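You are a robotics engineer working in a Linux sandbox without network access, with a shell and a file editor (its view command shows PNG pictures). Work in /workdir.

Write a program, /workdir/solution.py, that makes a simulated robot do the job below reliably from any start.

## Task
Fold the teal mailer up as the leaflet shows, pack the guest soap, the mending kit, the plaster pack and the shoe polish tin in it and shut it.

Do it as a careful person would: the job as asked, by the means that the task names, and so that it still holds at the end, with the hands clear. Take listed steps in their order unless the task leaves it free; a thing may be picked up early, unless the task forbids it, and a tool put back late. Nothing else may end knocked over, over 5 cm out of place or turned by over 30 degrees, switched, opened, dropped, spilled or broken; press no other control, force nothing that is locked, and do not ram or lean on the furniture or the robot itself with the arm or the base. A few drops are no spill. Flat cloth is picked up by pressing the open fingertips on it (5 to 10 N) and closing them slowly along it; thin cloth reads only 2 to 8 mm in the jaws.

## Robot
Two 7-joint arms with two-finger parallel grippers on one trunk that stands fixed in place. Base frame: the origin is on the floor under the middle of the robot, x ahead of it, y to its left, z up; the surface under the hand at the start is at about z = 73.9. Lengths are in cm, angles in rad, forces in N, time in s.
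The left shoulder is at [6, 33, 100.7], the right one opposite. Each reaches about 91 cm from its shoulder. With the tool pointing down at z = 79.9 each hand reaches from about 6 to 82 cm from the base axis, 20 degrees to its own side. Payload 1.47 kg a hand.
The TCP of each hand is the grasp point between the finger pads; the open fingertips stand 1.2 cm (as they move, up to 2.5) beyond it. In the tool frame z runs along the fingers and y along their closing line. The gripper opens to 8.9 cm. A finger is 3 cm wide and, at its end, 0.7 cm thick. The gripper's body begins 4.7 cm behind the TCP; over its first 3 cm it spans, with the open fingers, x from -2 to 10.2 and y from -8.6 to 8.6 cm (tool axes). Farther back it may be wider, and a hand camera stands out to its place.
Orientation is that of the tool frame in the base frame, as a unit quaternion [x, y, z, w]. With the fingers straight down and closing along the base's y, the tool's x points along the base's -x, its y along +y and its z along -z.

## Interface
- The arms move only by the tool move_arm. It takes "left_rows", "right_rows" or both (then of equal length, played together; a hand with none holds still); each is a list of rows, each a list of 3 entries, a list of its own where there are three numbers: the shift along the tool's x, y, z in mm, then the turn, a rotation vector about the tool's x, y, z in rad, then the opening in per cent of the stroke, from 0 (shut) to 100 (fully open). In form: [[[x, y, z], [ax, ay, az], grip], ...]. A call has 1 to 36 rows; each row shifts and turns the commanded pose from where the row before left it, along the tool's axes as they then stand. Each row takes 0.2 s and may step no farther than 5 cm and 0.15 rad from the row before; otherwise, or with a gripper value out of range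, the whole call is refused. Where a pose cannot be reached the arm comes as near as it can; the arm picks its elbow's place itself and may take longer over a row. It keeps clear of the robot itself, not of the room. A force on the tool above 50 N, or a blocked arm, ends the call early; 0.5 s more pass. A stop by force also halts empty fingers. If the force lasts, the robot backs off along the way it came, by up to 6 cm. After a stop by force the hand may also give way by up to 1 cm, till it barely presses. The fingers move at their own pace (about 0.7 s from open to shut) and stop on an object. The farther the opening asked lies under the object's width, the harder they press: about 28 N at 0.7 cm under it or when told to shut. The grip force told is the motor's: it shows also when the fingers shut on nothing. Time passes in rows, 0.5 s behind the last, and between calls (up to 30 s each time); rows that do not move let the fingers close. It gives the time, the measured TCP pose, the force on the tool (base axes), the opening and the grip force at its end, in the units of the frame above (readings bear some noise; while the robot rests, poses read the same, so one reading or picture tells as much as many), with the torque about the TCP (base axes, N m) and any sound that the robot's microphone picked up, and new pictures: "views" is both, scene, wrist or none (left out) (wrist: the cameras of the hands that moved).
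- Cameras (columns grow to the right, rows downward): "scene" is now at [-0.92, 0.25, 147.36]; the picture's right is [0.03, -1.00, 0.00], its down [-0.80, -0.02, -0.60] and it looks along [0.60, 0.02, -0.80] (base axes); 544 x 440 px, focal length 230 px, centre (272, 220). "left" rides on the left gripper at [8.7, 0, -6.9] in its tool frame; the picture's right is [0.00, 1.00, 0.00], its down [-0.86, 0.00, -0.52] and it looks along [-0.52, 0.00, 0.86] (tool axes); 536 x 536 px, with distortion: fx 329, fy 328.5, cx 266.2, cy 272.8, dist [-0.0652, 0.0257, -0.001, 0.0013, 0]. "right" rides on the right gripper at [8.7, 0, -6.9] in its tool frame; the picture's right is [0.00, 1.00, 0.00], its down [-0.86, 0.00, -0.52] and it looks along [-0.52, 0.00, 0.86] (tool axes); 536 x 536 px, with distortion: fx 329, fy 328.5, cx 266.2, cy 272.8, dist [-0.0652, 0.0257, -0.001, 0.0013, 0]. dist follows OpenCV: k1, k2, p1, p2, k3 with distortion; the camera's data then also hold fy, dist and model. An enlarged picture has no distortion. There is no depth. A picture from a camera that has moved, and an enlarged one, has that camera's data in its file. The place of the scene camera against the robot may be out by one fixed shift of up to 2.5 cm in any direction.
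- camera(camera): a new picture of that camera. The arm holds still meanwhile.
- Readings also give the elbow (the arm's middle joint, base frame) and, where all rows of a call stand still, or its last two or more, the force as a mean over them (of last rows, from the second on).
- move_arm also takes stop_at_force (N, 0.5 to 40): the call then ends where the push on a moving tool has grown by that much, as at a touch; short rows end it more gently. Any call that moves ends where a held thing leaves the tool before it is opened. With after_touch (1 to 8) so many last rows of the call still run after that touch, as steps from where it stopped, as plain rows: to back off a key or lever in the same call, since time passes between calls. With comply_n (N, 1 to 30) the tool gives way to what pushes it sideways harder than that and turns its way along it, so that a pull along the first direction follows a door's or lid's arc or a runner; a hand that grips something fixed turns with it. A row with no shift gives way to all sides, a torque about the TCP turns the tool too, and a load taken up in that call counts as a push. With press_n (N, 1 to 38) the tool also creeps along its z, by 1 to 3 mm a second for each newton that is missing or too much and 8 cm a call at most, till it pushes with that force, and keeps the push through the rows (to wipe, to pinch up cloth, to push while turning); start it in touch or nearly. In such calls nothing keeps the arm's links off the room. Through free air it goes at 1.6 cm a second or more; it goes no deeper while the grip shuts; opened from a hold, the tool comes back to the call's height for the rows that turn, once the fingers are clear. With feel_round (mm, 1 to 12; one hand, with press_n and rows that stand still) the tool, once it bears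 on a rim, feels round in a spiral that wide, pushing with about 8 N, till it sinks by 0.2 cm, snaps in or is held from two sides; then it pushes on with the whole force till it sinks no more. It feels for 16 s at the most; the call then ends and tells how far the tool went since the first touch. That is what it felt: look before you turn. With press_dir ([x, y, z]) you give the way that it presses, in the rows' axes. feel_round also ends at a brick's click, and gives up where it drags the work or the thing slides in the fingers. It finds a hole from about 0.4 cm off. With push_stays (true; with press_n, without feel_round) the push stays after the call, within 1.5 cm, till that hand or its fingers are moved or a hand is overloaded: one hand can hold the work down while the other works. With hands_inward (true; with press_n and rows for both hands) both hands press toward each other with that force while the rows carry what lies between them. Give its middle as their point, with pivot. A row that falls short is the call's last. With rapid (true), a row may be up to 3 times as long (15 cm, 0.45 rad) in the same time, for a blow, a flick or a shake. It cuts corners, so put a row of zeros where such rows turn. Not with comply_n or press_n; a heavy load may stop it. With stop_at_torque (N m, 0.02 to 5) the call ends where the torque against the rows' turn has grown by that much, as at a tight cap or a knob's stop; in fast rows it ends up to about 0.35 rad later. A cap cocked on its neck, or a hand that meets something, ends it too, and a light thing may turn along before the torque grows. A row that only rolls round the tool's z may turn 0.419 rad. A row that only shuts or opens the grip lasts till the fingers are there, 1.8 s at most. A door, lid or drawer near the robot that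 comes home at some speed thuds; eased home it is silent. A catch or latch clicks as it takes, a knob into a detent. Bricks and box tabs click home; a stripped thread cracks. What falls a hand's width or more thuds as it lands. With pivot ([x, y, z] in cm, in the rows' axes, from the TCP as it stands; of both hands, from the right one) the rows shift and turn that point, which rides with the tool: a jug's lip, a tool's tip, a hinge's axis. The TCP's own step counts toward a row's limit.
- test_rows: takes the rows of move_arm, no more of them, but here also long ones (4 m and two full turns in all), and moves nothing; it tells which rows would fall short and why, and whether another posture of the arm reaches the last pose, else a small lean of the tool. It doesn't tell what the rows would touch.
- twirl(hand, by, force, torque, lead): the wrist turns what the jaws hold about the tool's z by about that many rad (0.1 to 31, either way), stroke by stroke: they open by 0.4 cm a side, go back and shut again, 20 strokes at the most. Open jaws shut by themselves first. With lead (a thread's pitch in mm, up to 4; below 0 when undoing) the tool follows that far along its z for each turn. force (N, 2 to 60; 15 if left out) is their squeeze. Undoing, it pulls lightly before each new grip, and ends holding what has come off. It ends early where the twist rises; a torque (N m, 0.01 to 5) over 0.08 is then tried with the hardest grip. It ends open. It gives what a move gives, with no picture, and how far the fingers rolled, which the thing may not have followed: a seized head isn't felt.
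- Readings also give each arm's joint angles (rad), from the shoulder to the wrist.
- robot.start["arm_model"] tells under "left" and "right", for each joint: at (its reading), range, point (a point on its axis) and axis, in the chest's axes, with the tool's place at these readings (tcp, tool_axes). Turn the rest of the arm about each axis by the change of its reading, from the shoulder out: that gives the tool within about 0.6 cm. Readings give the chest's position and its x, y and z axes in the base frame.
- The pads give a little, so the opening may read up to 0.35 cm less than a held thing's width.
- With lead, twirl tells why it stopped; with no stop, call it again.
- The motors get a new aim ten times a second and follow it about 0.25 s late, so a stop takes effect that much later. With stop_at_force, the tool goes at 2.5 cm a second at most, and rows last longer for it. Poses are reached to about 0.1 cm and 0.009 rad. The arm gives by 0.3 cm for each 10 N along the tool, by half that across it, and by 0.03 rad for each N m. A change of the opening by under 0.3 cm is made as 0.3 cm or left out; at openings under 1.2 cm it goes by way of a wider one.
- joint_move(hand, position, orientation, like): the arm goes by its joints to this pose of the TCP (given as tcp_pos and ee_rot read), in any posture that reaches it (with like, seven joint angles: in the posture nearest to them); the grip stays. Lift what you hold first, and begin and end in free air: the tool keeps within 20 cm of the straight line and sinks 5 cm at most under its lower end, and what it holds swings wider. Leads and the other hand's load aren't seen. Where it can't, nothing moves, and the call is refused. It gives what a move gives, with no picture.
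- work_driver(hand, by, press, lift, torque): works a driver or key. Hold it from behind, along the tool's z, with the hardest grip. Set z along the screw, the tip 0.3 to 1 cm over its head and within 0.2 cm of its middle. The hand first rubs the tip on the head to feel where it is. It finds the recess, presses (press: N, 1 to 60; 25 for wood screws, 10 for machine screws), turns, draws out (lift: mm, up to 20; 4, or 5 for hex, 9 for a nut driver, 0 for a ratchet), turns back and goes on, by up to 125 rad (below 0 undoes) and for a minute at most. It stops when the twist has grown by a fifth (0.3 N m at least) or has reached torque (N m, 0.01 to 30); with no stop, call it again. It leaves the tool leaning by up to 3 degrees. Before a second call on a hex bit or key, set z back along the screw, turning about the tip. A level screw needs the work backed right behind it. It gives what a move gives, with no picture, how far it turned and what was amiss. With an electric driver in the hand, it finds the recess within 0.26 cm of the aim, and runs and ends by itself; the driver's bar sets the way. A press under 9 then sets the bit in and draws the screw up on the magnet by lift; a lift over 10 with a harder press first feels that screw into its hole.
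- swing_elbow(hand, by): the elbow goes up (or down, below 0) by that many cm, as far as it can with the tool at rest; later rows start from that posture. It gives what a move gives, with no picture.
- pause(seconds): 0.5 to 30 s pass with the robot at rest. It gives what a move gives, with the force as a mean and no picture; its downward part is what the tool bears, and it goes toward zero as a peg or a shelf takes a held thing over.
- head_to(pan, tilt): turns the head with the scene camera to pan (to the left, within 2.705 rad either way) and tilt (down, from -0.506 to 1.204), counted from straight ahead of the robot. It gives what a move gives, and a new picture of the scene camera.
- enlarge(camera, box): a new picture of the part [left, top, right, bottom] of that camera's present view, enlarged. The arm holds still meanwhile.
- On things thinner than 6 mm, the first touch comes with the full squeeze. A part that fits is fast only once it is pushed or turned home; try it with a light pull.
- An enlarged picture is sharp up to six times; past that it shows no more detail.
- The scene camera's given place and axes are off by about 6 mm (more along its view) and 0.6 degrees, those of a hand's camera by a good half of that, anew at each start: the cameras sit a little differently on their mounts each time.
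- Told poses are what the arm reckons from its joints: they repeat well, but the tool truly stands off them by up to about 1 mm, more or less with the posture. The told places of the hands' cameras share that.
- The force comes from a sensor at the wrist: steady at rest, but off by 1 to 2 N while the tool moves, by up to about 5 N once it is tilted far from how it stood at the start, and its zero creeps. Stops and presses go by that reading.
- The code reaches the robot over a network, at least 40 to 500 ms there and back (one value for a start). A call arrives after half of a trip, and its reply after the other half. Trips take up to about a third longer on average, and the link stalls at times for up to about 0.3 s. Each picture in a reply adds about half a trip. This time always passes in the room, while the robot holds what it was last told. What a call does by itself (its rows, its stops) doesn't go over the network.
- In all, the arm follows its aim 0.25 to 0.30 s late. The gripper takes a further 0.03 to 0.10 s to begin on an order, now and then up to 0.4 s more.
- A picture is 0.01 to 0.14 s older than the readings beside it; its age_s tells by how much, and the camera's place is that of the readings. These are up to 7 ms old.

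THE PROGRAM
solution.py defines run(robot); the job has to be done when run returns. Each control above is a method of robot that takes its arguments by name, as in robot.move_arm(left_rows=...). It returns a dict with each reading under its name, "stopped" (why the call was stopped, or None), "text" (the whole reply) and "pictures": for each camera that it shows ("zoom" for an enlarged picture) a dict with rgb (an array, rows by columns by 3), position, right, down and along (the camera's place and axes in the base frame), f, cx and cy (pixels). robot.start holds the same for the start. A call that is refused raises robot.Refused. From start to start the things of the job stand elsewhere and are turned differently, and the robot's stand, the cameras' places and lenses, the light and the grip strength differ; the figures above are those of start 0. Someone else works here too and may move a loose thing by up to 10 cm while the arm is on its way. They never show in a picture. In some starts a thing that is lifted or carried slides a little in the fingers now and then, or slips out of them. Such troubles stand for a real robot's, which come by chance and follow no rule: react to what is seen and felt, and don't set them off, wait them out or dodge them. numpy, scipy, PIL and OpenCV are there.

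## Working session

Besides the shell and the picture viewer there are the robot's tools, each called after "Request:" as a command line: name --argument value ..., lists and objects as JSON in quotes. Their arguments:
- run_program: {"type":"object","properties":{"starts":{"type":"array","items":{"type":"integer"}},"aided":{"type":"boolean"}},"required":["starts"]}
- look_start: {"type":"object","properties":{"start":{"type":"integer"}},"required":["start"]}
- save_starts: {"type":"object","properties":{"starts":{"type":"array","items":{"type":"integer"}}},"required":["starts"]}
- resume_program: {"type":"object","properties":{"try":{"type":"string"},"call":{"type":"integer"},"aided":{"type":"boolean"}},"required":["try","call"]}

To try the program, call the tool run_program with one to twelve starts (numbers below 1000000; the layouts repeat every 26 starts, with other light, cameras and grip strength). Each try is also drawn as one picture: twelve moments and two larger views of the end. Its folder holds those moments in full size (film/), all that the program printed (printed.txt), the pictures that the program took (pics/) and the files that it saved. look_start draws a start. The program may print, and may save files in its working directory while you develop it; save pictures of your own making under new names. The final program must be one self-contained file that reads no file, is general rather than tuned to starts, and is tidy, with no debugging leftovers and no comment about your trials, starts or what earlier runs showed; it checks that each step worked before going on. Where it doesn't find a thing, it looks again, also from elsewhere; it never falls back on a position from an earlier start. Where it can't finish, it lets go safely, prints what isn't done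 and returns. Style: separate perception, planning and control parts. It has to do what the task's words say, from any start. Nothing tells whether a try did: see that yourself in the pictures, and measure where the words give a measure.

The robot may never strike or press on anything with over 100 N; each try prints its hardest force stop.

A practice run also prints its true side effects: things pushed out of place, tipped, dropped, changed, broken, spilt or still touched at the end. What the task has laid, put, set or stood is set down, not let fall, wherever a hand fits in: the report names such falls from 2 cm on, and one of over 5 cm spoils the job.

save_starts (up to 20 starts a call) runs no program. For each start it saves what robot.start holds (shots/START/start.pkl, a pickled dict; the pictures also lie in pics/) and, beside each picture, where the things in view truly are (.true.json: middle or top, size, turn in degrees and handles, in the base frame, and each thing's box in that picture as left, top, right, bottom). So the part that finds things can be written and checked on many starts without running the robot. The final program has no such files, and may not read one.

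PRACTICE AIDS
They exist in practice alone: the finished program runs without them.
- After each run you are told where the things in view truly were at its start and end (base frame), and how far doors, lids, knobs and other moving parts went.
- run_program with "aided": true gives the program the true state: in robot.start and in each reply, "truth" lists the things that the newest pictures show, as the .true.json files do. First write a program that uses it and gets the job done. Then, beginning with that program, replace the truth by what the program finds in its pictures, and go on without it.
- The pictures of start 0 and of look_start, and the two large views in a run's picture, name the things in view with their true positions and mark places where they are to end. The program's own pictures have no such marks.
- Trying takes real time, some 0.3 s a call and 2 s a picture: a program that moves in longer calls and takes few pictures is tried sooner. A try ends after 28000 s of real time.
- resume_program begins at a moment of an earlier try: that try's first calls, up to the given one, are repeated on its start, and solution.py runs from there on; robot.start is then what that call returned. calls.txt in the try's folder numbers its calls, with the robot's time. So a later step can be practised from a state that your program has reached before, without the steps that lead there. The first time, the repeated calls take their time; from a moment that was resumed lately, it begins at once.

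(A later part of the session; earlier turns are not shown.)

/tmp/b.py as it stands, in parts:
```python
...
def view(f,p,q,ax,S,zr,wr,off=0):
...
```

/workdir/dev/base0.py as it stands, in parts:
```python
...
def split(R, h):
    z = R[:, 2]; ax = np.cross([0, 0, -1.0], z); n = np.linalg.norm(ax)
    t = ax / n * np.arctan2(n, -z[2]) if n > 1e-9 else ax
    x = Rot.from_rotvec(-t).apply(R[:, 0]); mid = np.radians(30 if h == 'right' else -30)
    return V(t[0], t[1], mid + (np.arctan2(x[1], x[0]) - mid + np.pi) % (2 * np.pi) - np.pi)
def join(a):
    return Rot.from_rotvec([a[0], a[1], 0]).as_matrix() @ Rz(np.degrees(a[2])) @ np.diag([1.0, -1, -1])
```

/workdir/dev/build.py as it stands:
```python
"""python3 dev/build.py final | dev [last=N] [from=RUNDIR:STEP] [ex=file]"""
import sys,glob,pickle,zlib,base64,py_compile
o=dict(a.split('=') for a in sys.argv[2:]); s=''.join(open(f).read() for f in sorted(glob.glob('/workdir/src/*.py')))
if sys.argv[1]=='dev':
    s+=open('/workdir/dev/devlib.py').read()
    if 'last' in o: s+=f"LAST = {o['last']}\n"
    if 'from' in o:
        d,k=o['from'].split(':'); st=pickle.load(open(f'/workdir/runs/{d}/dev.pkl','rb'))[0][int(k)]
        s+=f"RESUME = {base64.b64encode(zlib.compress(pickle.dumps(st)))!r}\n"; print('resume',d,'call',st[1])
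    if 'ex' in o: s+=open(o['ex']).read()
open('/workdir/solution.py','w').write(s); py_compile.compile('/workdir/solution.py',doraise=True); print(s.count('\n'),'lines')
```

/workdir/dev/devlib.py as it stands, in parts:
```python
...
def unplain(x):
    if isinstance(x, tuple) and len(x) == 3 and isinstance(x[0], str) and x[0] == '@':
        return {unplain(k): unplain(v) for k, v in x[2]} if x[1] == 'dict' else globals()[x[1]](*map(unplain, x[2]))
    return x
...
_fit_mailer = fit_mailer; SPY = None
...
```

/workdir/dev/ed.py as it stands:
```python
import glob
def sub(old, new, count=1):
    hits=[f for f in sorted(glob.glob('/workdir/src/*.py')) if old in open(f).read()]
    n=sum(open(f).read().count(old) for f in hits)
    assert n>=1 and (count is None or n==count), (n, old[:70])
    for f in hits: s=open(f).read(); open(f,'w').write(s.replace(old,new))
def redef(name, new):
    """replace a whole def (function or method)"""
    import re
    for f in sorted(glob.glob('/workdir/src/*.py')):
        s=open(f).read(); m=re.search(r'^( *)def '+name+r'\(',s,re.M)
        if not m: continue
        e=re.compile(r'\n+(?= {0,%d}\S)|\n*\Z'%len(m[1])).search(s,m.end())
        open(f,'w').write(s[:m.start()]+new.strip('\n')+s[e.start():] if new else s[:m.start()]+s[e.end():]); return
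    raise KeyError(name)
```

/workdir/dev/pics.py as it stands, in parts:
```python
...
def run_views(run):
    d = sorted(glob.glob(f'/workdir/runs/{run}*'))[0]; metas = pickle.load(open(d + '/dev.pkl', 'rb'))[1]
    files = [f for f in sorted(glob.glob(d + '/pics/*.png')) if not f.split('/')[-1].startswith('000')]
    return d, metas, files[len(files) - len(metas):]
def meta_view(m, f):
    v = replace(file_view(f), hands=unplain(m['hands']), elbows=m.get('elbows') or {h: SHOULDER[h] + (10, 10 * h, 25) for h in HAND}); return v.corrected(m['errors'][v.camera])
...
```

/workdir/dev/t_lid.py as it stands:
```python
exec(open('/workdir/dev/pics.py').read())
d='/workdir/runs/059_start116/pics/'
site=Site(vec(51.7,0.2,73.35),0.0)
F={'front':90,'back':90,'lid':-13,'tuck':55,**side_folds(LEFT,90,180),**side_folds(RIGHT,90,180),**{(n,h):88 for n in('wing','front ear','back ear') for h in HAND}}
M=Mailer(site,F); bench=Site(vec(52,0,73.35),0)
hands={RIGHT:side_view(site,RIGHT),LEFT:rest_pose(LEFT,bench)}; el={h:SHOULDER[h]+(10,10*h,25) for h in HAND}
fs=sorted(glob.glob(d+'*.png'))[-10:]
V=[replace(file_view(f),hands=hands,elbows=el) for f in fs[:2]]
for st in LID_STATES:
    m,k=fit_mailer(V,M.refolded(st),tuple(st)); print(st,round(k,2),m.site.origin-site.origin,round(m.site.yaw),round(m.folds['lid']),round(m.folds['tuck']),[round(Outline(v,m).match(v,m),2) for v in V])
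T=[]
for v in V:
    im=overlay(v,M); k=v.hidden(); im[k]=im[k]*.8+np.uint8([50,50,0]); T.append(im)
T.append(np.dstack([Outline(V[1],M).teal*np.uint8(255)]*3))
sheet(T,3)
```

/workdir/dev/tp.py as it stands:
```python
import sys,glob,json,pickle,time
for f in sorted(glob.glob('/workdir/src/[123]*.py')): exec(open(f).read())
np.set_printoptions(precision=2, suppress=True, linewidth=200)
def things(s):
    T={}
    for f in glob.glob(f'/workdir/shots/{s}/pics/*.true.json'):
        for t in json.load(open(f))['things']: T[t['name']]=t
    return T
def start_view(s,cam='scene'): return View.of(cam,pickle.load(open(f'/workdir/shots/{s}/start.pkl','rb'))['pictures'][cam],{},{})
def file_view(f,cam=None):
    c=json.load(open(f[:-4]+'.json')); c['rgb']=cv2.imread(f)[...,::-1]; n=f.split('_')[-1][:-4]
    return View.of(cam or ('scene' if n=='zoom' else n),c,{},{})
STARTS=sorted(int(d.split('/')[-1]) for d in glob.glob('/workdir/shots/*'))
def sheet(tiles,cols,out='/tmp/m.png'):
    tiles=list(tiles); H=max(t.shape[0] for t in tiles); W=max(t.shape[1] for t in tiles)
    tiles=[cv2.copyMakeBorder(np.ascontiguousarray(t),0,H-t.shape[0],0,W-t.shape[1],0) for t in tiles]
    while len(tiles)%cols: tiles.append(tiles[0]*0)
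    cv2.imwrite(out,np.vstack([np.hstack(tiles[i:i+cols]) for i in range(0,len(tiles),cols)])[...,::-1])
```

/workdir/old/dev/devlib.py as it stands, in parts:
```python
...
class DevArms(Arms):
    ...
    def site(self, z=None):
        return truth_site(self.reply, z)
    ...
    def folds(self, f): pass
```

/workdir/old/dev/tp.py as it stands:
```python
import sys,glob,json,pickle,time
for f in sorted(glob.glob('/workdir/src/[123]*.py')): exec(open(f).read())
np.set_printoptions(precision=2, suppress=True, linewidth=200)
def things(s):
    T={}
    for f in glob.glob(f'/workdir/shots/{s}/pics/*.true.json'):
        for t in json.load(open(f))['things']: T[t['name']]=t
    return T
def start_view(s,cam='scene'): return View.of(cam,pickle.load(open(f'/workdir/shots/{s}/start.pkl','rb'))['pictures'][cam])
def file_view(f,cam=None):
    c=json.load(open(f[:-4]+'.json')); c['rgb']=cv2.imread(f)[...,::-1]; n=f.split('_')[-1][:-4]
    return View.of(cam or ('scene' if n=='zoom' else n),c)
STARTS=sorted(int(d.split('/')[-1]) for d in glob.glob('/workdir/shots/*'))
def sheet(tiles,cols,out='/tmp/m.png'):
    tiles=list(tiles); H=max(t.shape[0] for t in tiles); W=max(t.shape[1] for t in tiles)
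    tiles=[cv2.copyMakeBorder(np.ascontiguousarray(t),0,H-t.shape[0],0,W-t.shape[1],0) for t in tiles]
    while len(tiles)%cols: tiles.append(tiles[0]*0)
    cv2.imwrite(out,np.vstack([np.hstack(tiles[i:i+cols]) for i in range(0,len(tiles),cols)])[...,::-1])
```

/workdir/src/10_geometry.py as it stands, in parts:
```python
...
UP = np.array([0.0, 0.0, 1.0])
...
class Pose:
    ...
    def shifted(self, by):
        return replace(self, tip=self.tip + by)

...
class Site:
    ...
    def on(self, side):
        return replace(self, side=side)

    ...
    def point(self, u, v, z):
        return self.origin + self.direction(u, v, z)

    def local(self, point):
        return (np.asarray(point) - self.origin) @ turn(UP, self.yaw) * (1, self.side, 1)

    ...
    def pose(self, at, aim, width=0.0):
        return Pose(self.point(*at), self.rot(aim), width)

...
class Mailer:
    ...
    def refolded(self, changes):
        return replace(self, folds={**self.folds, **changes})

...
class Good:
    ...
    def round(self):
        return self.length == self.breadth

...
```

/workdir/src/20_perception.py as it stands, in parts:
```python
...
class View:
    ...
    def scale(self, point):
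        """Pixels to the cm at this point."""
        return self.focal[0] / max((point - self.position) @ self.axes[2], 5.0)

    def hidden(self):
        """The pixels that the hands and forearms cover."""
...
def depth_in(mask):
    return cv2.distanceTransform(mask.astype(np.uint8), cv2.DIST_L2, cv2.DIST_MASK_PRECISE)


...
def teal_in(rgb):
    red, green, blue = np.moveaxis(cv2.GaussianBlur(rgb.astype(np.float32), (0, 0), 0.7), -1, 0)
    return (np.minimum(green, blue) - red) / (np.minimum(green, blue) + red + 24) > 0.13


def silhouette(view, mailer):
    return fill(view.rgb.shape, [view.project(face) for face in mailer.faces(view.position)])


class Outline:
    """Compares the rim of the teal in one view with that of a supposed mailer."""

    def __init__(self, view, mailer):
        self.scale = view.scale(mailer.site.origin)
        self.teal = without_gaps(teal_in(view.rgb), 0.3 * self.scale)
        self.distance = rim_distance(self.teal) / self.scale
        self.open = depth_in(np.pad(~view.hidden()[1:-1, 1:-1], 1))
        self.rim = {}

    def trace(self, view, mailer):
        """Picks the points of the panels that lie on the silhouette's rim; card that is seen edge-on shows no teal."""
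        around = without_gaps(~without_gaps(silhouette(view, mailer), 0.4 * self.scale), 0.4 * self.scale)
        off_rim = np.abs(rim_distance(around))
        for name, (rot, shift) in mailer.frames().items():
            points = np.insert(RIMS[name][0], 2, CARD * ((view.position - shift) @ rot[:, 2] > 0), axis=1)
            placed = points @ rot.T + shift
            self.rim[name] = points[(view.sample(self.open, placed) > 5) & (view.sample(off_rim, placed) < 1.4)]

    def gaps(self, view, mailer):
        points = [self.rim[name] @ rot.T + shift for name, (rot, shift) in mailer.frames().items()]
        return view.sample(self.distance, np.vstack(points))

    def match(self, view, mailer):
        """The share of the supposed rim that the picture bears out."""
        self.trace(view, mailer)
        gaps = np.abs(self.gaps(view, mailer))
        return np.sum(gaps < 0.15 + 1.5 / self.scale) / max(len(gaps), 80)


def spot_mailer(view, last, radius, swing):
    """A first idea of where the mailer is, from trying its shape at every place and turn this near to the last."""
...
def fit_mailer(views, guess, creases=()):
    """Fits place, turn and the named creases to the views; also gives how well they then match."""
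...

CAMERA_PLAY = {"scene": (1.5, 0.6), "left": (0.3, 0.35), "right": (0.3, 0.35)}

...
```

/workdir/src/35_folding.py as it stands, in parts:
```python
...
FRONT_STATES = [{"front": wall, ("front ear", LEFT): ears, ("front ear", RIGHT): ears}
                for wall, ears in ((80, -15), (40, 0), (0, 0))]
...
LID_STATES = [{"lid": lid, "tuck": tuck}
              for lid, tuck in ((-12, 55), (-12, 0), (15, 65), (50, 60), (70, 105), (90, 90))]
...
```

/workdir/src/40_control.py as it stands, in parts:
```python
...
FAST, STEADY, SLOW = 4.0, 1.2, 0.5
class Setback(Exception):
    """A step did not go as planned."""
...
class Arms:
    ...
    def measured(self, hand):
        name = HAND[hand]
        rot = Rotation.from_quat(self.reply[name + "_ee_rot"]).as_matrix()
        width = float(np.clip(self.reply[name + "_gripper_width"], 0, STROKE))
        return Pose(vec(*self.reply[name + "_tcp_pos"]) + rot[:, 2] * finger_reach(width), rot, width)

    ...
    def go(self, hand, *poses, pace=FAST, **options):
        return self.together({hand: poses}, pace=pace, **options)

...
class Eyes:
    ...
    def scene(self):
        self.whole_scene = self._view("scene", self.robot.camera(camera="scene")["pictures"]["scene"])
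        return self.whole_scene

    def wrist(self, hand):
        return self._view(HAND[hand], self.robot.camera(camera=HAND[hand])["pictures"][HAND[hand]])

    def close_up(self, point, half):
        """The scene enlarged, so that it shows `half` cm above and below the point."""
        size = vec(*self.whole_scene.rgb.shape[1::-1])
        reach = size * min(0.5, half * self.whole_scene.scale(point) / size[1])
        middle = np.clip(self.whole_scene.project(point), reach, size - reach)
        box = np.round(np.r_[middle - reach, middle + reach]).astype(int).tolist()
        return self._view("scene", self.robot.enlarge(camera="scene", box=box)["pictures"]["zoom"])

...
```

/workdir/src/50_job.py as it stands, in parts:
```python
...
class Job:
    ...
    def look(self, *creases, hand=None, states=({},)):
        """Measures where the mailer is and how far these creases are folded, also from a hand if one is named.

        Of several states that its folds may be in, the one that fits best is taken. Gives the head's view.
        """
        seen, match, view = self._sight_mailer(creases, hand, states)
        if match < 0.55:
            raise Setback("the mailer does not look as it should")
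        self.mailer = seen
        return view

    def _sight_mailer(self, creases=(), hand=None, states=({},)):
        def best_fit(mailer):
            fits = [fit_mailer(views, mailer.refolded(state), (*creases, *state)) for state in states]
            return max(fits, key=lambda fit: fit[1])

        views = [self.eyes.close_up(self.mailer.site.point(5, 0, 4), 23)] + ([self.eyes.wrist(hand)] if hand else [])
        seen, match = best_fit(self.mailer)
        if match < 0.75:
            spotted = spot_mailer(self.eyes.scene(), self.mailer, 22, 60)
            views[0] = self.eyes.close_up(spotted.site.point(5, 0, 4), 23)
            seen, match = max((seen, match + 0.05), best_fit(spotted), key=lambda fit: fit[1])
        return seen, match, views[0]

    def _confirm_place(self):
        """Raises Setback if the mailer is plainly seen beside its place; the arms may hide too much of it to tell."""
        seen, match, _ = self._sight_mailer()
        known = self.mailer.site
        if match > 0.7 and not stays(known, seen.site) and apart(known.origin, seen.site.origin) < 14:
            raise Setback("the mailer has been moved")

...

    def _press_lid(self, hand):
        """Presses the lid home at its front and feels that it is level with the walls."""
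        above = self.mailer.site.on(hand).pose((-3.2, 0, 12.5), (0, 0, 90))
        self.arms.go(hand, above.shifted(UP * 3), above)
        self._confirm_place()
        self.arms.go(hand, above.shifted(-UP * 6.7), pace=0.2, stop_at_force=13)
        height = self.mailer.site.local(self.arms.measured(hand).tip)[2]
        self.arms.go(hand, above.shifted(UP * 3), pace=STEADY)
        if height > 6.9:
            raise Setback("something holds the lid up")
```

View /tmp/m.png

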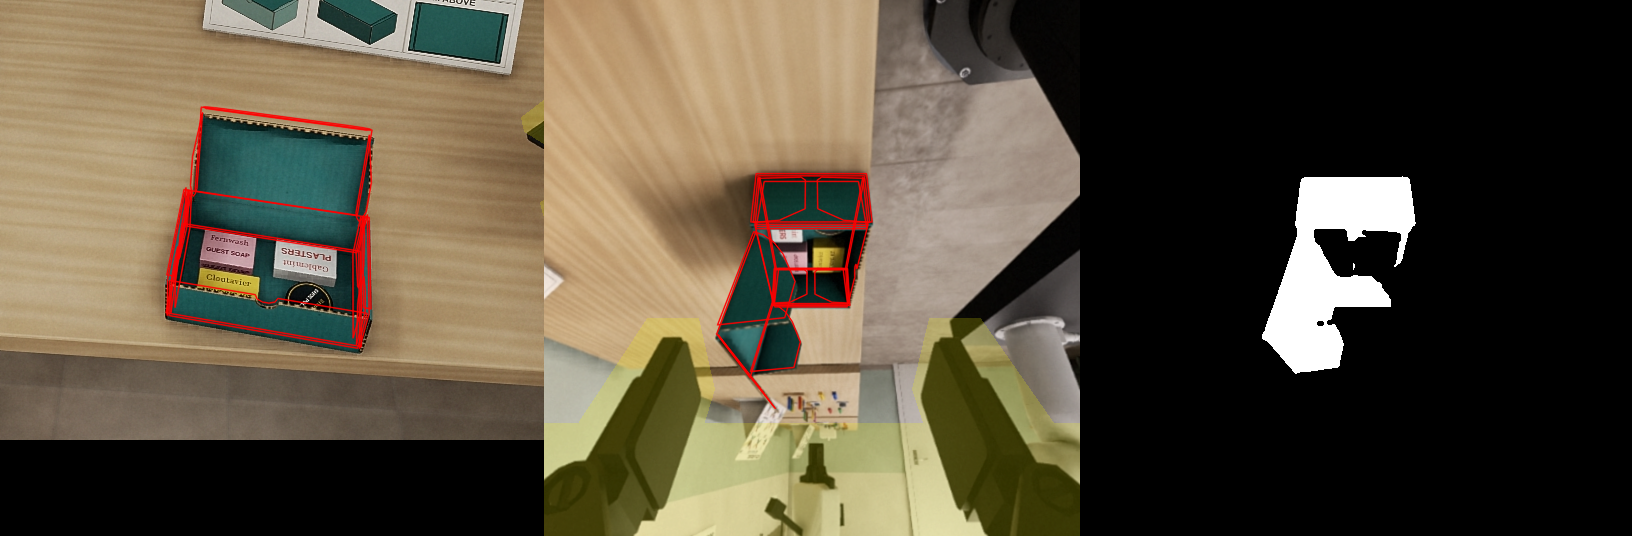

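```bash
cd /workdir && ls runs/058_start85; grep -h "_press_lid" runs/05[0-8]*/trace.txt runs/04[789]*/trace.txt 2>/dev/null | awk 'NR%3==2' | cut -c1-140 | head -40; cat dev/t_fits.py | cut -c1-250; sed -n 30,53p dev/devlib.py | cut -c1-260
```

```text
calls.txt
dev.pkl
film
film.png
pics
printed.txt
solution.py
trace.txt
372 s13 move _press_lid:1921 t808 lF0,0,0w0.00 rF1,0,0w0.00 M[51.2,0.0,73.6]y-2t0 B=91 F=89 LID=79 TUCK=98 lFE=90 lIN=87 lTOP=92 lW=92 rIN=8
385 s13 move _press_lid:1921 t839 lF0,0,0w0.00 rF0,0,0w0.00 M[51.1,0.0,73.6]y-2t0 B=90 F=89 LID=80 TUCK=97 lFE=90 lIN=87 lTOP=92 lW=92 rIN=8
397 s13 move _press_lid:1921 t867 lF0,0,0w0.00 rF0,-1,0w0.00 M[51.1,0.0,73.6]y-2t0 B=90 F=89 LID=81 TUCK=97 lFE=90 lIN=87 lTOP=92 lW=92 rIN=
410 s13 move _press_lid:1921 t897 lF0,0,0w0.00 rF0,0,0w0.00 M[51.1,0.0,73.6]y-2t0 B=90 F=89 LID=81 TUCK=97 lFE=90 lIN=87 lTOP=92 lW=92 rIN=8
410 s13 move _press_lid:1921 t875 lF1,0,0w0.00 rF0,-1,1w0.00 M[48.9,-0.1,74.7]y1t0 B=91 F=89 LID=82 TUCK=97 lFE=90 lIN=87 lTOP=92 lW=91 rFE=
387 s13 move _press_lid:1921 t946 lF1,0,0w0.00 rF0,-1,0w0.00 M[50.8,0.0,73.9]y0t0 B=91 F=90 LID=80 TUCK=98 lFE=90 lIN=88 lTOP=92 lW=92 rIN=8
400 s13 move _press_lid:1921 t979 lF1,1,0w0.00 rF0,-1,0w0.00 M[50.8,0.0,73.9]y0t0 B=91 F=90 LID=81 TUCK=97 lFE=90 lIN=88 lTOP=92 lW=92 rIN=8
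413 s13 move _press_lid:1921 t1011 lF0,0,1w0.00 rF0,-1,1w0.00 M[50.8,0.0,73.9]y0t0 B=90 F=90 LID=82 TUCK=97 lFE=90 lIN=88 lTOP=92 lW=92 rIN=
426 s13 move _press_lid:1921 t1044 lF0,0,1w0.00 rF0,-1,0w0.00 M[50.8,0.0,73.9]y0t0 B=90 F=90 LID=82 TUCK=96 lFE=90 lIN=88 lTOP=92 lW=92 rIN=
439 s13 move _press_lid:1921 t1077 lF1,0,1w0.00 rF0,-1,0w0.00 M[50.8,0.0,73.9]y0t0 B=90 F=90 LID=82 TUCK=96 lFE=90 lIN=88 lTOP=92 lW=92 rIN=
464 s13 move _press_lid:1921 t1074 lF-1,0,1w0.00 rF0,-1,0w0.00 M[51.7,-0.1,74.7]y0t0 B=91 F=89 LID=84 TUCK=95 lFE=90 lIN=89 lTOP=91 lW=92 rT
325 s13 move _press_lid:1928 t711 lF0,1,0w0.00 rF-1,1,1w0.00 M[52.3,-0.2,74.6]y1t0 B=91 F=90 LID=84 TUCK=95 lFE=90 lIN=90 lTOP=90 lW=90 rIN=
360 s13 move _press_lid:1928 t791 lF0,0,0w0.00 rF1,-1,0w0.00 M[52.3,-0.4,73.3]y-3t0 B=91 F=90 LID=82 TUCK=97 lIN=90 lOUT=90 lTOP=90 lW=91 rI
315 s13 move _press_lid:1928 t735 lF1,0,-1w0.00 rF0,0,0w0.00 M[51.5,-0.1,73.4]y-1t0 B=91 F=89 LID=80 TUCK=98 lTOP=92 lW=91 rFE=90 rIN=89 rTO
317 s13 move _press_lid:1928 t690 lF-1,-1,-1w0.00 rF0,0,-1w0.00 M[52.2,0.2,74.7]y0t0 B=91 F=89 LID=83 TUCK=96 lFE=90 lIN=88 lTOP=92 lW=90 rT
354 s13 move _press_lid:1928 t787 lF0,0,0w0.00 rF0,-1,0w0.00 M[48.9,-0.1,73.5]y0t0 B=91 F=89 LID=78 TUCK=99 lIN=87 lOUT=90 lTOP=92 lW=91 rIN
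331 s13 swin _press_lid:1928 t808 lF0,1,0w0.00 rF-1,1,-1w7.80 M[49.4,0.6,73.9]y1t0 B=91 F=90 LID=85 TUCK=94 lIN=87 lTOP=92 lW=92 rBE=90 rIN=
335 s13 move _press_lid:1932 t822 lF0,1,0w0.00 rF-1,0,0w0.00 M[49.4,0.6,73.9]y1t0 B=91 F=89 LID=92 TUCK=88 lFE=90 lIN=87 lOUT=90 lTOP=92 lW=
327 s13 move _press_lid:1932 t756 lF0,-1,0w0.00 rF0,0,0w0.00 M[52.4,0.0,74.4]y-2t0 B=91 F=89 LID=92 TUCK=88 lIN=87 lOUT=90 lTOP=92 lW=92 rIN
315 s13 move _press_lid:1932 t822 lF0,0,0w0.00 rF1,0,0w0.00 M[48.5,0.1,75.1]y0t0 B=91 F=89 LID=92 TUCK=88 lIN=88 lOUT=90 lTOP=92 lW=92 rIN=8
442 s13 move _press_lid:1984 t933 lF0,0,-1w0.00 rF0,0,0w0.00 M[51.8,-0.2,74.0]y1t0 B=91 F=89 LID=81 TUCK=97 lIN=92 lTOP=87 lW=91 rIN=87 rTOP
455 s13 move _press_lid:1984 t964 lF0,0,0w0.00 rF1,0,0w0.00 M[51.8,-0.2,74.0]y1t0 B=91 F=89 LID=81 TUCK=97 lIN=92 lTOP=87 lW=91 rIN=87 rTOP=
468 s13 move _press_lid:1984 t992 lF0,0,0w0.00 rF0,0,0w0.00 M[51.8,-0.2,74.0]y1t0 B=90 F=89 LID=82 TUCK=97 lIN=92 lTOP=87 lW=91 rIN=87 rTOP=
481 s13 move _press_lid:1984 t1021 lF0,0,0w0.00 rF0,0,0w0.00 M[51.8,-0.2,74.0]y1t0 B=90 F=89 LID=82 TUCK=97 lIN=92 lTOP=87 lW=91 rIN=87 rTOP
494 s13 move _press_lid:1984 t1051 lF0,0,0w0.00 rF0,0,0w0.00 M[51.8,-0.2,74.0]y1t0 B=90 F=89 LID=82 TUCK=96 lIN=92 lTOP=87 lW=91 rIN=87 rTOP
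434 s13 move _press_lid:2012 t1014 lF0,0,0w0.00 rF0,0,-1w0.00 M[51.6,-0.6,74.0]y-3t0 B=91 F=89 LID=92 TUCK=88 lTOP=92 lW=92 rFE=90 rIN=87 rT
423 s13 move _press_lid:2012 t922 lF0,-1,0w0.00 rF0,0,-1w0.00 M[49.0,0.3,74.4]y6t0 B=91 F=89 LID=92 TUCK=88 lFE=90 lIN=88 lTOP=92 lW=91 rFE=
388 s13 move _press_lid:2012 t898 lF0,-1,-2w0.00 rF0,0,1w0.00 M[51.7,-0.5,74.2]y0t0 B=91 F=89 LID=92 TUCK=88 lTOP=92 lW=92 rFE=90 rIN=90 rTO
456 s13 move _press_lid:2012 t952 lF2,0,-1w0.00 rF1,0,-1w0.00 M[51.8,0.1,74.5]y2t0 B=91 F=89 LID=92 TUCK=88 lFE=90 lIN=87 lTOP=92 lW=90 rTOP
353 s13 move _press_lid:1881 t737 lF0,-1,-1w0.00 rF0,0,0w0.00 B=91 F=89 LID=87 TUCK=93 lW=-26 rOUT=90 rTOP=93 rW=90  ## [-1.2,-0.1,1.0,2.0,0
326 s13 move _press_lid:1881 t802 lF0,0,0w0.00 rF0,0,-1w0.00 M[52.3,-0.3,73.7]y-1t0 B=91 F=89 LID=92 TUCK=88 lIN=87 lTOP=92 lW=92 rIN=86 rTO
303 s13 move _press_lid:1881 t676 lF0,0,0w0.00 rF0,0,0w0.00 M[52.7,0.1,73.3]y-2t0 B=91 F=89 LID=92 TUCK=88 lFE=90 lIN=88 lTOP=92 lW=91 rTOP=
348 s13 move _press_lid:1881 t813 lF1,0,0w0.00 rF0,0,0w0.00 M[52.4,0.2,73.2]y-2t0 B=91 F=89 LID=91 TUCK=88 lFE=90 lIN=89 lTOP=90 lW=92 rTOP=
355 s13 move _press_lid:1881 t802 lF0,0,0w0.00 rF0,0,0w0.00 M[49.0,-0.3,74.7]y-1t0 B=91 F=89 LID=92 TUCK=88 lIN=87 lOUT=90 lTOP=92 lW=91 rOU
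333 s13 move _press_lid:1881 t732 lF1,0,0w0.00 rF0,0,0w0.00 M[48.6,0.4,74.3]y-1t0 B=91 F=89 LID=92 TUCK=88 lIN=87 lOUT=90 lTOP=92 lW=91 rOUT
343 s13 move _press_lid:1881 t802 lF0,0,0w0.00 rF0,0,1w0.00 M[53.9,-13.4,74.6]y-3t0 B=91 F=89 LID=92 TUCK=88 lIN=91 lTOP=88 lW=91 rFE=90 rIN
324 s13 move _press_lid:1908 t734 lF1,0,0w0.00 rF0,1,0w0.00 M[48.8,0.5,74.2]y1t0 B=91 F=89 LID=92 TUCK=88 lFE=90 lIN=87 lTOP=92 lW=91 rTOP=9
355 s13 move _press_lid:1908 t788 lF0,-1,0w0.00 rF0,1,0w0.00 M[52.5,0.0,73.8]y-2t0 B=91 F=89 LID=92 TUCK=88 lIN=87 lOUT=90 lTOP=92 lW=91 rIN
314 s13 move _press_lid:1908 t734 lF0,0,0w0.00 rF1,0,0w0.00 M[51.8,0.2,73.9]y1t0 B=91 F=89 LID=91 TUCK=88 lTOP=92 lW=91 rFE=90 rIN=86 rTOP=9
341 s13 move _press_lid:1908 t737 lF0,0,0w0.00 rF1,-1,0w0.00 M[54.2,-0.4,74.3]y-2t0 B=91 F=89 LID=91 TUCK=88 lIN=94 lTOP=86 lW=91 rIN=86 rTO
"""refit every look of these runs offline; prints only the poor ones"""
exec(open('/workdir/dev/pics.py').read())
import re as _re
for run in sys.argv[1:]:
    d,metas,files=run_views(run); by={m['call']:(m,f) for m,f in zip(metas,files)}; inv={v:k for k,v in _SHORT.items()}; out=''; E=[]; seen=set()
    for l in open(d+'/trace.txt'):
        k=_re.match(r'(\d+) s(\d+) fit(\d)',l)
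        if not k or k[2]=='0' or int(k[1]) not in by or k[1] in seen: continue
        seen.add(k[1]); c,n=int(k[1]),int(k[3]); cr=[inv[x] for x in _re.findall(r'(\w+)=',l)]
        m=by[c][0]; g=unplain(m['mailer']); s,match=_fit_mailer([meta_view(*by[i]) for i in range(c-n+1,c+1)],g,cr)
        t=truth_site(m,0) if truth_thing(m,'teal mailer') else g.site
        e=(*(s.site.origin-t.origin)[:2],s.site.yaw-t.yaw); E.append(e)
        if match<.8 or max(abs(e[0]),abs(e[1]))>.35 or abs(e[2])>2 or any(abs(s.folds[x]-m['known'].get(x,0))>6 for x in cr):
            out+=f"{c}s{k[2]}/{n} m{match:.2f} {e[0]:.1f},{e[1]:.1f},{e[2]:.0f}"+''.join(f" {_SHORT[x]}{s.folds[x]:.0f}({m['known'].get(x,0):.0f})" for x in cr)+' | '
    print(run,len(E),'rms',np.sqrt(np.mean(np.square(E),0)),out.replace('-0.0','0').replace('0.0','0')[:500])
    return x
def unplain(x):
    if isinstance(x, tuple) and len(x) == 3 and isinstance(x[0], str) and x[0] == '@':
        return {unplain(k): unplain(v) for k, v in x[2]} if x[1] == 'dict' else globals()[x[1]](*map(unplain, x[2]))
    return x
class Spy:
    """counts calls, writes trace.txt and the data of each picture"""
    def __init__(s, robot): s.r = robot; s.start = robot.start; s.Refused = robot.Refused; s.n = 0; s.out = open('trace.txt', 'w'); s.pics = []; s.job = None; s.step = 0; s.last = robot.start; s.known = {}
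    def __getattr__(s, name):
        def call(**k):
            where = [f'{f.name}:{f.lineno}' for f in _tb.extract_stack() if hasattr(Job, f.name)]
            r = getattr(s.r, name)(**k); s.n += 1; s.last = r; s.known.update(truth_folds(r))
            line = f"{s.n} s{s.step} {name[:4]} {where[-1] if where else ''} t{r.get('time_s', 0):.0f} "
            if 'left_force' in r and name not in ('camera', 'enlarge'):
                line += ' '.join(f"{n[0]}F{','.join(f'{x:.0f}' for x in r[n + '_force'])}w{r[n + '_gripper_width']:.2f}" for n in ('left', 'right')).replace('-0,', '0,').replace('-0w', '0w') + ' '
            line += truth_line(r) + ' ' + ' '.join(extra_text(r) if name not in ('camera', 'enlarge') else [])
            if 'left_force' in r: line += ' ## ' + ' '.join(str(np.round(r[n + '_joint angles'], 1).tolist()) + str(r[n + '_tcp_pos']) + f"g{r[n + '_grip_force']:.0f}" for n in ('left', 'right')).replace(', ', ',')
            line += ' ## ' + ' '.join(f"{g.name[:2]}{t['centre']}y{t['yaw']:.0f}t{t['tilt']}".replace(', ', ',') for g in GOODS for t in [truth_thing(r, g.name)] if t)
            if name == 'move_arm': line += ' ## ' + ' '.join(str(np.round(vec(*r[HAND[h] + '_tcp_pos']) - s.job.arms.pose[h].tcp, 2).tolist()).replace(' ', '') for h in HAND)
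            s.out.write(line + '\n'); s.out.flush()
            for cam, p in (r.get('pictures') or {}).items():
                j = s.job
                s.pics.append(dict(call=s.n, step=s.step, where=where, camera='scene' if cam == 'zoom' else cam, hands=plain({h: j.arms.measured(h) for h in HAND}), elbows={h: j.arms.elbow(h) for h in HAND}, errors=dict(j.eyes.errors), wood=dict(j.eyes.wood), 
            return r
```

```bash
cd /workdir && python3 - <<'E'
import glob,re
out=[]
for f in sorted(glob.glob('runs/04[6-9]*/trace.txt')+glob.glob('runs/05*/trace.txt')):
    L=[l for l in open(f) if ' move _press_lid' in l]
    if len(L)<3: continue
    l=L[-2]; F=[int(x) for x in re.findall(r'F-?\d+,-?\d+,(-?\d+)w',l)]; m=re.search(r'M\[[^,]*,[^,]*,([\d.]+)',l); z=min(float(x) for x in re.findall(r',([\d.]+)\]g',l))
    out.append(f"{max(F)}N{'T' if 'TOUCH' in l else ''} {z-2.44-float(m[1])+.15 if m else 0:.1f} L{re.search(r'LID=(-?[0-9]+)',l)[1] if 'LID=' in l else '?'}")
print(' | '.join(out))
E
python3 - <<'E'
import os; os.chdir('/workdir')
exec(open('dev/ed.py').read())
sub('''class Outline:
''','''def unexplained(view, mailer):
    """The share of the teal in and against a supposed mailer that lies well outside it."""
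    supposed, teal = silhouette(view, mailer), teal_in(view.rgb) & ~view.hidden()
    pieces = ndimage.label(teal)[0]
    attached = np.isin(pieces, np.unique(pieces[supposed & teal]))
    outside = depth_in(~supposed) > 0.8 * view.scale(mailer.site.origin)
    return np.sum(attached & outside) / max(np.sum(attached), 1)


class Outline:
''')
E
cat > dev/t_states.py <<'E'
"""multi-state looks of aided runs: margin of right over wrong state, without and with the unexplained teal"""
exec(open('/workdir/dev/pics.py').read())
from multiprocessing import Pool
def one(run):
    try: d,metas,files=run_views(run)
    except Exception: return []
    out=[]
    for i,(m,f) in enumerate(zip(metas,files)):
        w=[x.split(':')[0] for x in m['where']]
        if '_lid_angle' in w and m['camera']!='scene': V,ST,key=[meta_view(metas[i-1],files[i-1]),meta_view(m,f)],LID_STATES,'lid'
        elif w[-3:-1]==['fold_front_wall','look'] and 'zoom' in f and not any(o[0]=='front' for o in out): V,ST,key=[meta_view(m,f)],FRONT_STATES,'front'
        else: continue
        if key not in m['known']: continue
        g=unplain(m['mailer']); t=m['known'][key]; R=[]
        for st in ST:
            s,k=_fit_mailer(V,g.refolded(st),tuple(st)); R.append((s.folds[key],k,np.mean([unexplained(v,s) for v in V])))
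        R=np.array(R); ok=np.abs(R[:,0]-t)<25
        mg=lambda sc:(sc[ok].max() if ok.any() else 0)-(sc[~ok].max() if (~ok).any() else -9)
        a,b=R[:,1].argmax(),(R[:,1]-R[:,2]).argmax()
        out.append((key,run,m['call'],t,mg(R[:,1]),mg(R[:,1]-R[:,2]),R[a,0],R[b,0],R[b,1],R[b,2]))
    return out
cv2.setNumThreads(1)
runs=[r.split('/')[-1] for p in sys.argv[1:] for r in sorted(glob.glob(f'/workdir/runs/{p}*'))]
A=sum(Pool(4).map(one,runs,1),[])
for name,sel in (('front',lambda a:a[0]=='front'),('open',lambda a:a[0]=='lid' and a[3]<10),('mid',lambda a:a[0]=='lid' and 10<=a[3]<88),('shut',lambda a:a[0]=='lid' and a[3]>=88)):
    X=np.array([a[3:] for a in A if sel(a)]); X[:,3:5]-=X[:,:1]
    print(name,len(X),'cols: truth, old margin, new margin, old err, new err, match, spill'); print(np.percentile(X,(0,10,50,100),axis=0))
E
nproc; time OMP_NUM_THREADS=1 python3 dev/t_states.py 047 048 049 050 054 058
```

```text
6N 6.1 L92 | 7N 6.0 L92 | 7N 6.1 L92 | 0NT 6.1 L92 | 2NT 0.0 L89 | 6N 6.0 L92 | 7N 6.0 L92 | 5N 6.0 L91 | 7N 6.0 L92 | 5N 6.0 L92 | 6N 6.0 L92 | 6N 6.0 L92 | 9N 6.0 L92 | 5N 6.0 L91 | 2N 6.0 L91 | 4N 0.0 L91 | 10N 6.0 L92 | 6N 6.0 L92 | 2N 6.0 L91 | 7N 6.0 L92 | 9N 0.0 L92 | 7N 6.0 L92 | 8N 6.0 L92 | 8N 6.0 L92 | 11N 6.0 L92 | 3N 6.0 L91 | 3NT 7.9 L82 | 6N 6.0 L92 | 3NT 7.7 L82 | 7N 6.1 L92 | 11N 6.0 L92 | 5N 0.0 L92 | 4N 6.0 L91 | 7N 6.0 L92 | 4N 6.0 L92 | 9N 6.0 L92 | 7N 5.9 L92 | 9N 6.0 L92 | 3NT 7.6 L82 | 7N 6.1 L92 | 6N 6.0 L92 | 6N 6.1 L92 | 6N 6.0 L92
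2
front 33 cols: truth, old margin, new margin, old err, new err, match, spill
[[76.2  10.   10.   -9.86 -9.86  1.    0.  ]
 [76.7  10.   10.   -7.96 -7.96  1.    0.  ]
 [77.7  10.   10.   -4.54 -4.54  1.    0.  ]
 [79.7  10.   10.    3.32  3.32  1.    0.  ]]
open 39 cols: truth, old margin, new margin, old err, new err, match, spill
[[-14.6    0.05   0.4   -0.02  -0.02   0.75   0.  ]
 [-14.32   0.06   0.42   0.81   0.81   0.79   0.  ]
 [-12.5    0.09   0.45   1.9    1.9    0.83   0.  ]
 [-11.     0.2    0.54   4.15   4.15   0.92   0.02]]
mid 50 cols: truth, old margin, new margin, old err, new err, match, spill
[[ 10.7    0.03   0.02  -1.89 -20.51   0.81   0.  ]
 [ 77.88   0.05   0.05  -0.15  -0.15   0.88   0.  ]
 [ 81.95   0.1    0.12   0.89   0.89   0.94   0.  ]
 [ 86.8    9.98   9.98   2.91   2.91   1.     0.05]]
shut 35 cols: truth, old margin, new margin, old err, new err, match, spill
[[91.1   0.05  0.05 -7.74 -7.74  0.92  0.  ]
 [91.4   0.06  0.06 -5.72 -5.72  0.92  0.  ]
 [91.5   0.13  0.13 -4.84 -4.84  0.96  0.  ]
 [91.5   9.98  9.98 -3.81 -3.81  0.99  0.  ]]
real	2m54.564s
user	5m36.421s
sys	0m3.910s
```

```bash
cd /workdir && python3 - <<'E'
exec(open('dev/ed.py').read())
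sub('''CAMERA_PLAY = {''','''def merit(views, mailer):
    """How well a supposed mailer accounts for the views, for choosing among fits of different shapes."""
    return np.mean([Outline(view, mailer).match(view, mailer) - unexplained(view, mailer) for view in views])


CAMERA_PLAY = {''')
redef('_sight_mailer','''
    def _sight_mailer(self, creases=(), hand=None, states=({},)):
        def best_fit(mailer):
            fits = [fit_mailer(views, mailer.refolded(state), (*creases, *state)) for state in states]
            return max(fits, key=lambda fit: merit(views, fit[0])) if len(fits) > 1 else fits[0]

        views = [self.eyes.close_up(self.mailer.site.point(5, 0, 4), 23)] + ([self.eyes.wrist(hand)] if hand else [])
        seen, match = best_fit(self.mailer)
        if match < 0.75:
            spotted = spot_mailer(self.eyes.scene(), self.mailer, 22, 60)
            views[0] = self.eyes.close_up(spotted.site.point(5, 0, 4), 23)
            seen, match = max((seen, match + 0.05), best_fit(spotted), key=lambda fit: fit[1])
        return seen, match, views[0]
''')
redef('_press_lid','''
    def _press_lid(self, hand):
        """Presses the lid home at its front and feels that it is level with the walls."""
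        arms, above = self.arms, self.mailer.site.on(hand).pose((-3.2, 0, 12.5), (0, 0, 90))
        arms.go(hand, above.shifted(UP * 3), above)
        self._confirm_place()
        felt = (arms.go(hand, above.shifted(-UP * 6.7), pace=0.2, stop_at_force=13)
                or arms.go(hand, above.shifted(-UP * 7.6), pace=0.08, stop_at_force=4))
        height = self.mailer.site.local(arms.measured(hand).tip)[2]
        arms.go(hand, above.shifted(UP * 3), pace=STEADY)
        if not felt:
            raise Setback("the lid is not felt on the mailer")
        if height > 6.9:
            raise Setback("something holds the lid up")
''')
s=open('dev/t_states.py').read()
s=s.replace("np.mean([unexplained(v,s) for v in V])","k-merit(V,s)").replace("elif w[-3:-1]","elif 0 and w[-3:-1]").replace("('front',lambda a:a[0]=='front'),","")
open('dev/t_states.py','w').write(s)
s=open('dev/t_lid.py').read().replace("[round(Outline(v,m).match(v,m),2) for v in V]","round(merit(V,m),2)")
open('dev/t_lid.py','w').write(s)
E
python3 dev/t_lid.py; OMP_NUM_THREADS=1 python3 dev/t_states.py 047 048 049 050 054 058
```

```text
{'lid': -12, 'tuck': 55} 0.61 [-0.08 -0.04  0.  ] 1 -11 110 0.6
{'lid': -12, 'tuck': 0} 0.62 [-0.04 -0.06  0.  ] 0 -11 110 0.59
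{'lid': 15, 'tuck': 65} 0.63 [-0.2  -0.02  0.  ] 1 -13 110 0.62
{'lid': 50, 'tuck': 60} 0.51 [-0.21 -0.    0.  ] 2 85 60 0.1
{'lid': 70, 'tuck': 105} 0.62 [ 0.01 -0.05  0.  ] 0 90 75 0.23
{'lid': 90, 'tuck': 90} 0.64 [-0.24  0.02  0.  ] 2 90 90 0.22
open 39 cols: truth, old margin, new margin, old err, new err, match, spill
[[-14.6    0.05   0.37  -0.02  -0.02   0.75   0.01]
 [-14.32   0.06   0.4    0.81   0.81   0.79   0.03]
 [-12.5    0.09   0.45   1.9    1.9    0.83   0.06]
 [-11.     0.2    0.57   4.15   4.59   0.92   0.09]]
mid 50 cols: truth, old margin, new margin, old err, new err, match, spill
[[ 10.7    0.03   0.03  -1.89 -20.51   0.81  -0.  ]
 [ 77.88   0.05   0.11  -0.15   0.04   0.88   0.  ]
 [ 81.95   0.1    0.17   0.89   0.95   0.94   0.02]
 [ 86.8    9.98   9.98   2.91   2.91   1.     0.07]]
shut 35 cols: truth, old margin, new margin, old err, new err, match, spill
[[91.1   0.05  0.1  -7.74 -7.74  0.91  0.  ]
 [91.4   0.06  0.12 -5.72 -5.72  0.92  0.  ]
 [91.5   0.13  0.18 -4.84 -4.91  0.96  0.02]
 [91.5   9.98  9.98 -3.81 -3.81  0.99  0.07]]
```

```bash
cd /workdir && python3 dev/build.py dev
```

```text
2181 lines
```

Request:
run_program --starts '[116,124]' --aided true

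```text
start 116: the program ran to its end; ended at 819 s after 341 calls; force stops 0; side effects: none; picture: runs/060_start116/film.png
truly, at the start (base frame, cm): teal mailer middle [58.1, 2.8, 73.5], turned -101.0 degrees; guest soap middle [50.7, 27.0, 74.3], turned -25.0 degrees; teal mailer inside top [58.5, 2.7, 73.7], turned -101.0 degrees; mending kit middle [63.1, 29.6, 74.2], turned 6.0 degrees; plaster pack middle [75.3, -42.8, 74.2], turned -57.0 degrees; shoe polish tin middle [71.5, -27.2, 74.2], turned 129.0 degrees; teal mailer left front ear middle [52.2, 15.8, 73.5], turned to -0.0 degrees (shut 90.0, open 0.0); teal mailer front wall middle [49.8, 4.4, 73.5], turned to 0.0 degrees (shut 90.0, open 0.0); teal mailer left outer wall middle [60.5, 15.2, 73.5], turned to -0.0 degrees (shut 90.0, open 0.0); teal mailer left wall top middle [61.2, 18.5, 73.5], turned to 0.0 degrees (shut 90.0, open 0.0); teal mailer left inner wall middle [61.9, 21.8, 73.5], turned to 0.0 degrees (shut 90.0, open 0.0); teal mailer left back ear middle [68.5, 12.5, 73.5], turned to 0.0 degrees (shut 90.0, open 0.0); teal mailer right front ear middle [47.7, -7.0, 73.5], turned to -0.0 degrees (shut 90.0, open 0.0)
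truly, at the end (base frame, cm): mending kit middle [49.7, 3.8, 74.5], turned -92.0 degrees; teal mailer right wall top middle [51.6, -9.6, 79.6], turned to 92.8 degrees (shut 90.0, open 0.0); teal mailer left wall top middle [52.0, 9.0, 79.6], turned to 91.9 degrees (shut 90.0, open 0.0); teal mailer right outer wall middle [51.6, -9.9, 76.6], turned to 89.6 degrees (shut 90.0, open 0.0); teal mailer left outer wall middle [52.0, 9.3, 76.6], turned to 89.6 degrees (shut 90.0, open 0.0); teal mailer right inner wall middle [51.6, -9.2, 76.6], turned to 86.5 degrees (shut 90.0, open 0.0); teal mailer right lid wing middle [51.7, -8.7, 77.1], turned to 91.4 degrees (shut 90.0, open 0.0); teal mailer left inner wall middle [52.0, 8.6, 76.6], turned to 87.4 degrees (shut 90.0, open 0.0); teal mailer left lid wing middle [52.1, 8.1, 77.2], turned to 91.5 degrees (shut 90.0, open 0.0)
truly, parts that move: teal mailer left front ear turns from 90 (shut) to 0 (open) degrees: -0 at the start, -25.6 to 170.4 on the way, 89.5 at the end; teal mailer front wall turns from 90 (shut) to 0 (open) degrees: 0 at the start, 0 to 146.4 on the way, 89.3 at the end; teal mailer left outer wall turns from 90 (shut) to 0 (open) degrees: -0 at the start, -0 to 90.4 on the way, 89.6 at the end; teal mailer left wall top turns from 90 (shut) to 0 (open) degrees: 0 at the start, 0 to 98.4 on the way, 91.9 at the end; teal mailer left inner wall turns from 90 (shut) to 0 (open) degrees: 0 at the start, 0 to 110 on the way, 87.4 at the end; teal mailer left back ear turns from 90 (shut) to 0 (open) degrees: 0 at the start, -1.1 to 162.4 on the way, 89.5 at the end; teal mailer right front ear turns from 90 (shut) to 0 (open) degrees: -0 at the start, -25.6 to 172 on the way, 89.5 at the end; teal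 mailer right inner wall turns from 90 (shut) to 0 (open) degrees: 0 at the start, 0 to 109.7 on the way, 86.5 at the end
finished

start 124: the program ran to its end; ended at 875 s after 408 calls; force stops 0; side effects: none; picture: runs/060_start124/film.png
truly, at the start (base frame, cm): teal mailer middle [50.7, 6.5, 73.6], turned -169.0 degrees; guest soap middle [44.1, 24.3, 74.4], turned -40.0 degrees; teal mailer inside top [50.8, 6.1, 73.8], turned -169.0 degrees; mending kit middle [47.4, 44.3, 74.3], turned -10.0 degrees; plaster pack middle [61.6, -27.1, 74.3], turned 52.0 degrees; shoe polish tin middle [44.8, -28.9, 74.3], turned 126.0 degrees; teal mailer right lid wing middle [43.6, -12.1, 73.6], turned to 0.0 degrees (shut 90.0, open 0.0); teal mailer right back ear middle [41.0, -4.0, 73.6], turned to 0.0 degrees (shut 90.0, open 0.0); teal mailer lid middle [54.0, -9.9, 73.6], turned to -0.0 degrees (shut 90.0, open 0.0); teal mailer tuck flap middle [55.6, -17.7, 73.6], turned to -0.0 degrees (shut 90.0, open 0.0); teal mailer back wall middle [52.4, -1.8, 73.6], turned to -0.0 degrees (shut 90.0, open 0.0); teal mailer right outer wall middle [38.3, 4.0, 73.6], turned to -0.0 degrees (shut 90.0, open 0.0); teal mailer right wall top middle [35.0, 3.3, 73.6], turned to -0.0 degrees (shut 90.0, open 0.0); teal mailer right inner wall middle [31.7, 2.7, 73.6], turned to -0.0 degrees (shut 90.0, open 0.0); teal mailer left lid wing middle [64.5, -7.9, 73.6], turned to 0.0 degrees (shut 90.0, open 0.0); teal mailer left back ear middle [63.7, 0.6, 73.6], turned to 0.0 degrees (shut 90.0, open 0.0)
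truly, at the end (base frame, cm): teal mailer middle [47.7, -0.1, 73.6], turned -87.0 degrees; guest soap middle [37.6, 33.0, 74.4], turned -40.0 degrees; teal mailer inside top [48.1, -0.1, 73.8], turned -87.0 degrees; mending kit middle [47.4, 44.3, 74.3], turned -10.0 degrees; plaster pack middle [63.4, -28.9, 74.3], turned 52.0 degrees; shoe polish tin middle [44.5, -35.8, 74.3], turned 126.0 degrees; teal mailer right inner wall middle [48.7, -19.5, 73.8], turned to 0.0 degrees (shut 90.0, open 0.0); teal mailer left wall top middle [47.0, 13.3, 78.7], turned to 31.7 degrees (shut 90.0, open 0.0); teal mailer left lid wing middle [58.6, 11.1, 83.2], turned to -1.1 degrees (shut 90.0, open 0.0); teal mailer right wall top middle [48.5, -16.1, 73.7], turned to 0.3 degrees (shut 90.0, open 0.0); teal mailer left inner wall middle [47.2, 10.6, 80.3], turned to 73.7 degrees (shut 90.0, open 0.0); teal mailer right lid wing middle [59.6, -10.2, 83.2], turned to -0.6 degrees (shut 90.0, open 0.0); teal mailer left outer wall middle [47.1, 11.4, 76.0], turned to 50.9 degrees (shut 90.0, open 0.0); teal mailer right outer wall middle [48.4, -12.7, 73.7], turned to 0.8 degrees (shut 90.0, open 0.0); teal mailer left back ear middle [51.8, 9.5, 77.3], turned to 86.0 degrees (shut 90.0, open 0.0); teal mailer right back ear middle [52.8, -9.4, 77.3], turned to 83.6 degrees (shut 90.0, open 0.0)
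truly, parts that move: teal mailer right lid wing turns from 90 (shut) to 0 (open) degrees: 0 at the start, -6.4 to 21.8 on the way, -0.6 at the end; teal mailer right back ear turns from 90 (shut) to 0 (open) degrees: 0 at the start, -1 to 164.1 on the way, 83.6 at the end; teal mailer lid turns from 90 (shut) to 0 (open) degrees: -0 at the start, -26.9 to 0.5 on the way, -11.2 at the end; teal mailer tuck flap turns from 90 (shut) to 0 (open) degrees: -0 at the start, -0 to -0 on the way, -0 at the end; teal mailer back wall turns from 90 (shut) to 0 (open) degrees: -0 at the start, -0.2 to 89.8 on the way, 63.3 at the end; teal mailer right outer wall turns from 90 (shut) to 0 (open) degrees: -0 at the start, -0 to 6.3 on the way, 0.8 at the end; teal mailer right wall top turns from 90 (shut) to 0 (open) degrees: -0 at the start, -0 to 0.3 on the way, 0.3 at the end; teal mailer right inner wall turns from 90 (shut) to 0 (open) degrees: -0 at the start, -0 to -0 on the way, 0 at the end
Setback: the side wall has not rolled over
Setback: the side wall did not click home
Setback: the side wall did not click home
Setback: the side wall did not click home
Setback: the side wall did not click home
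GAVE UP 6 locking the left wall
```

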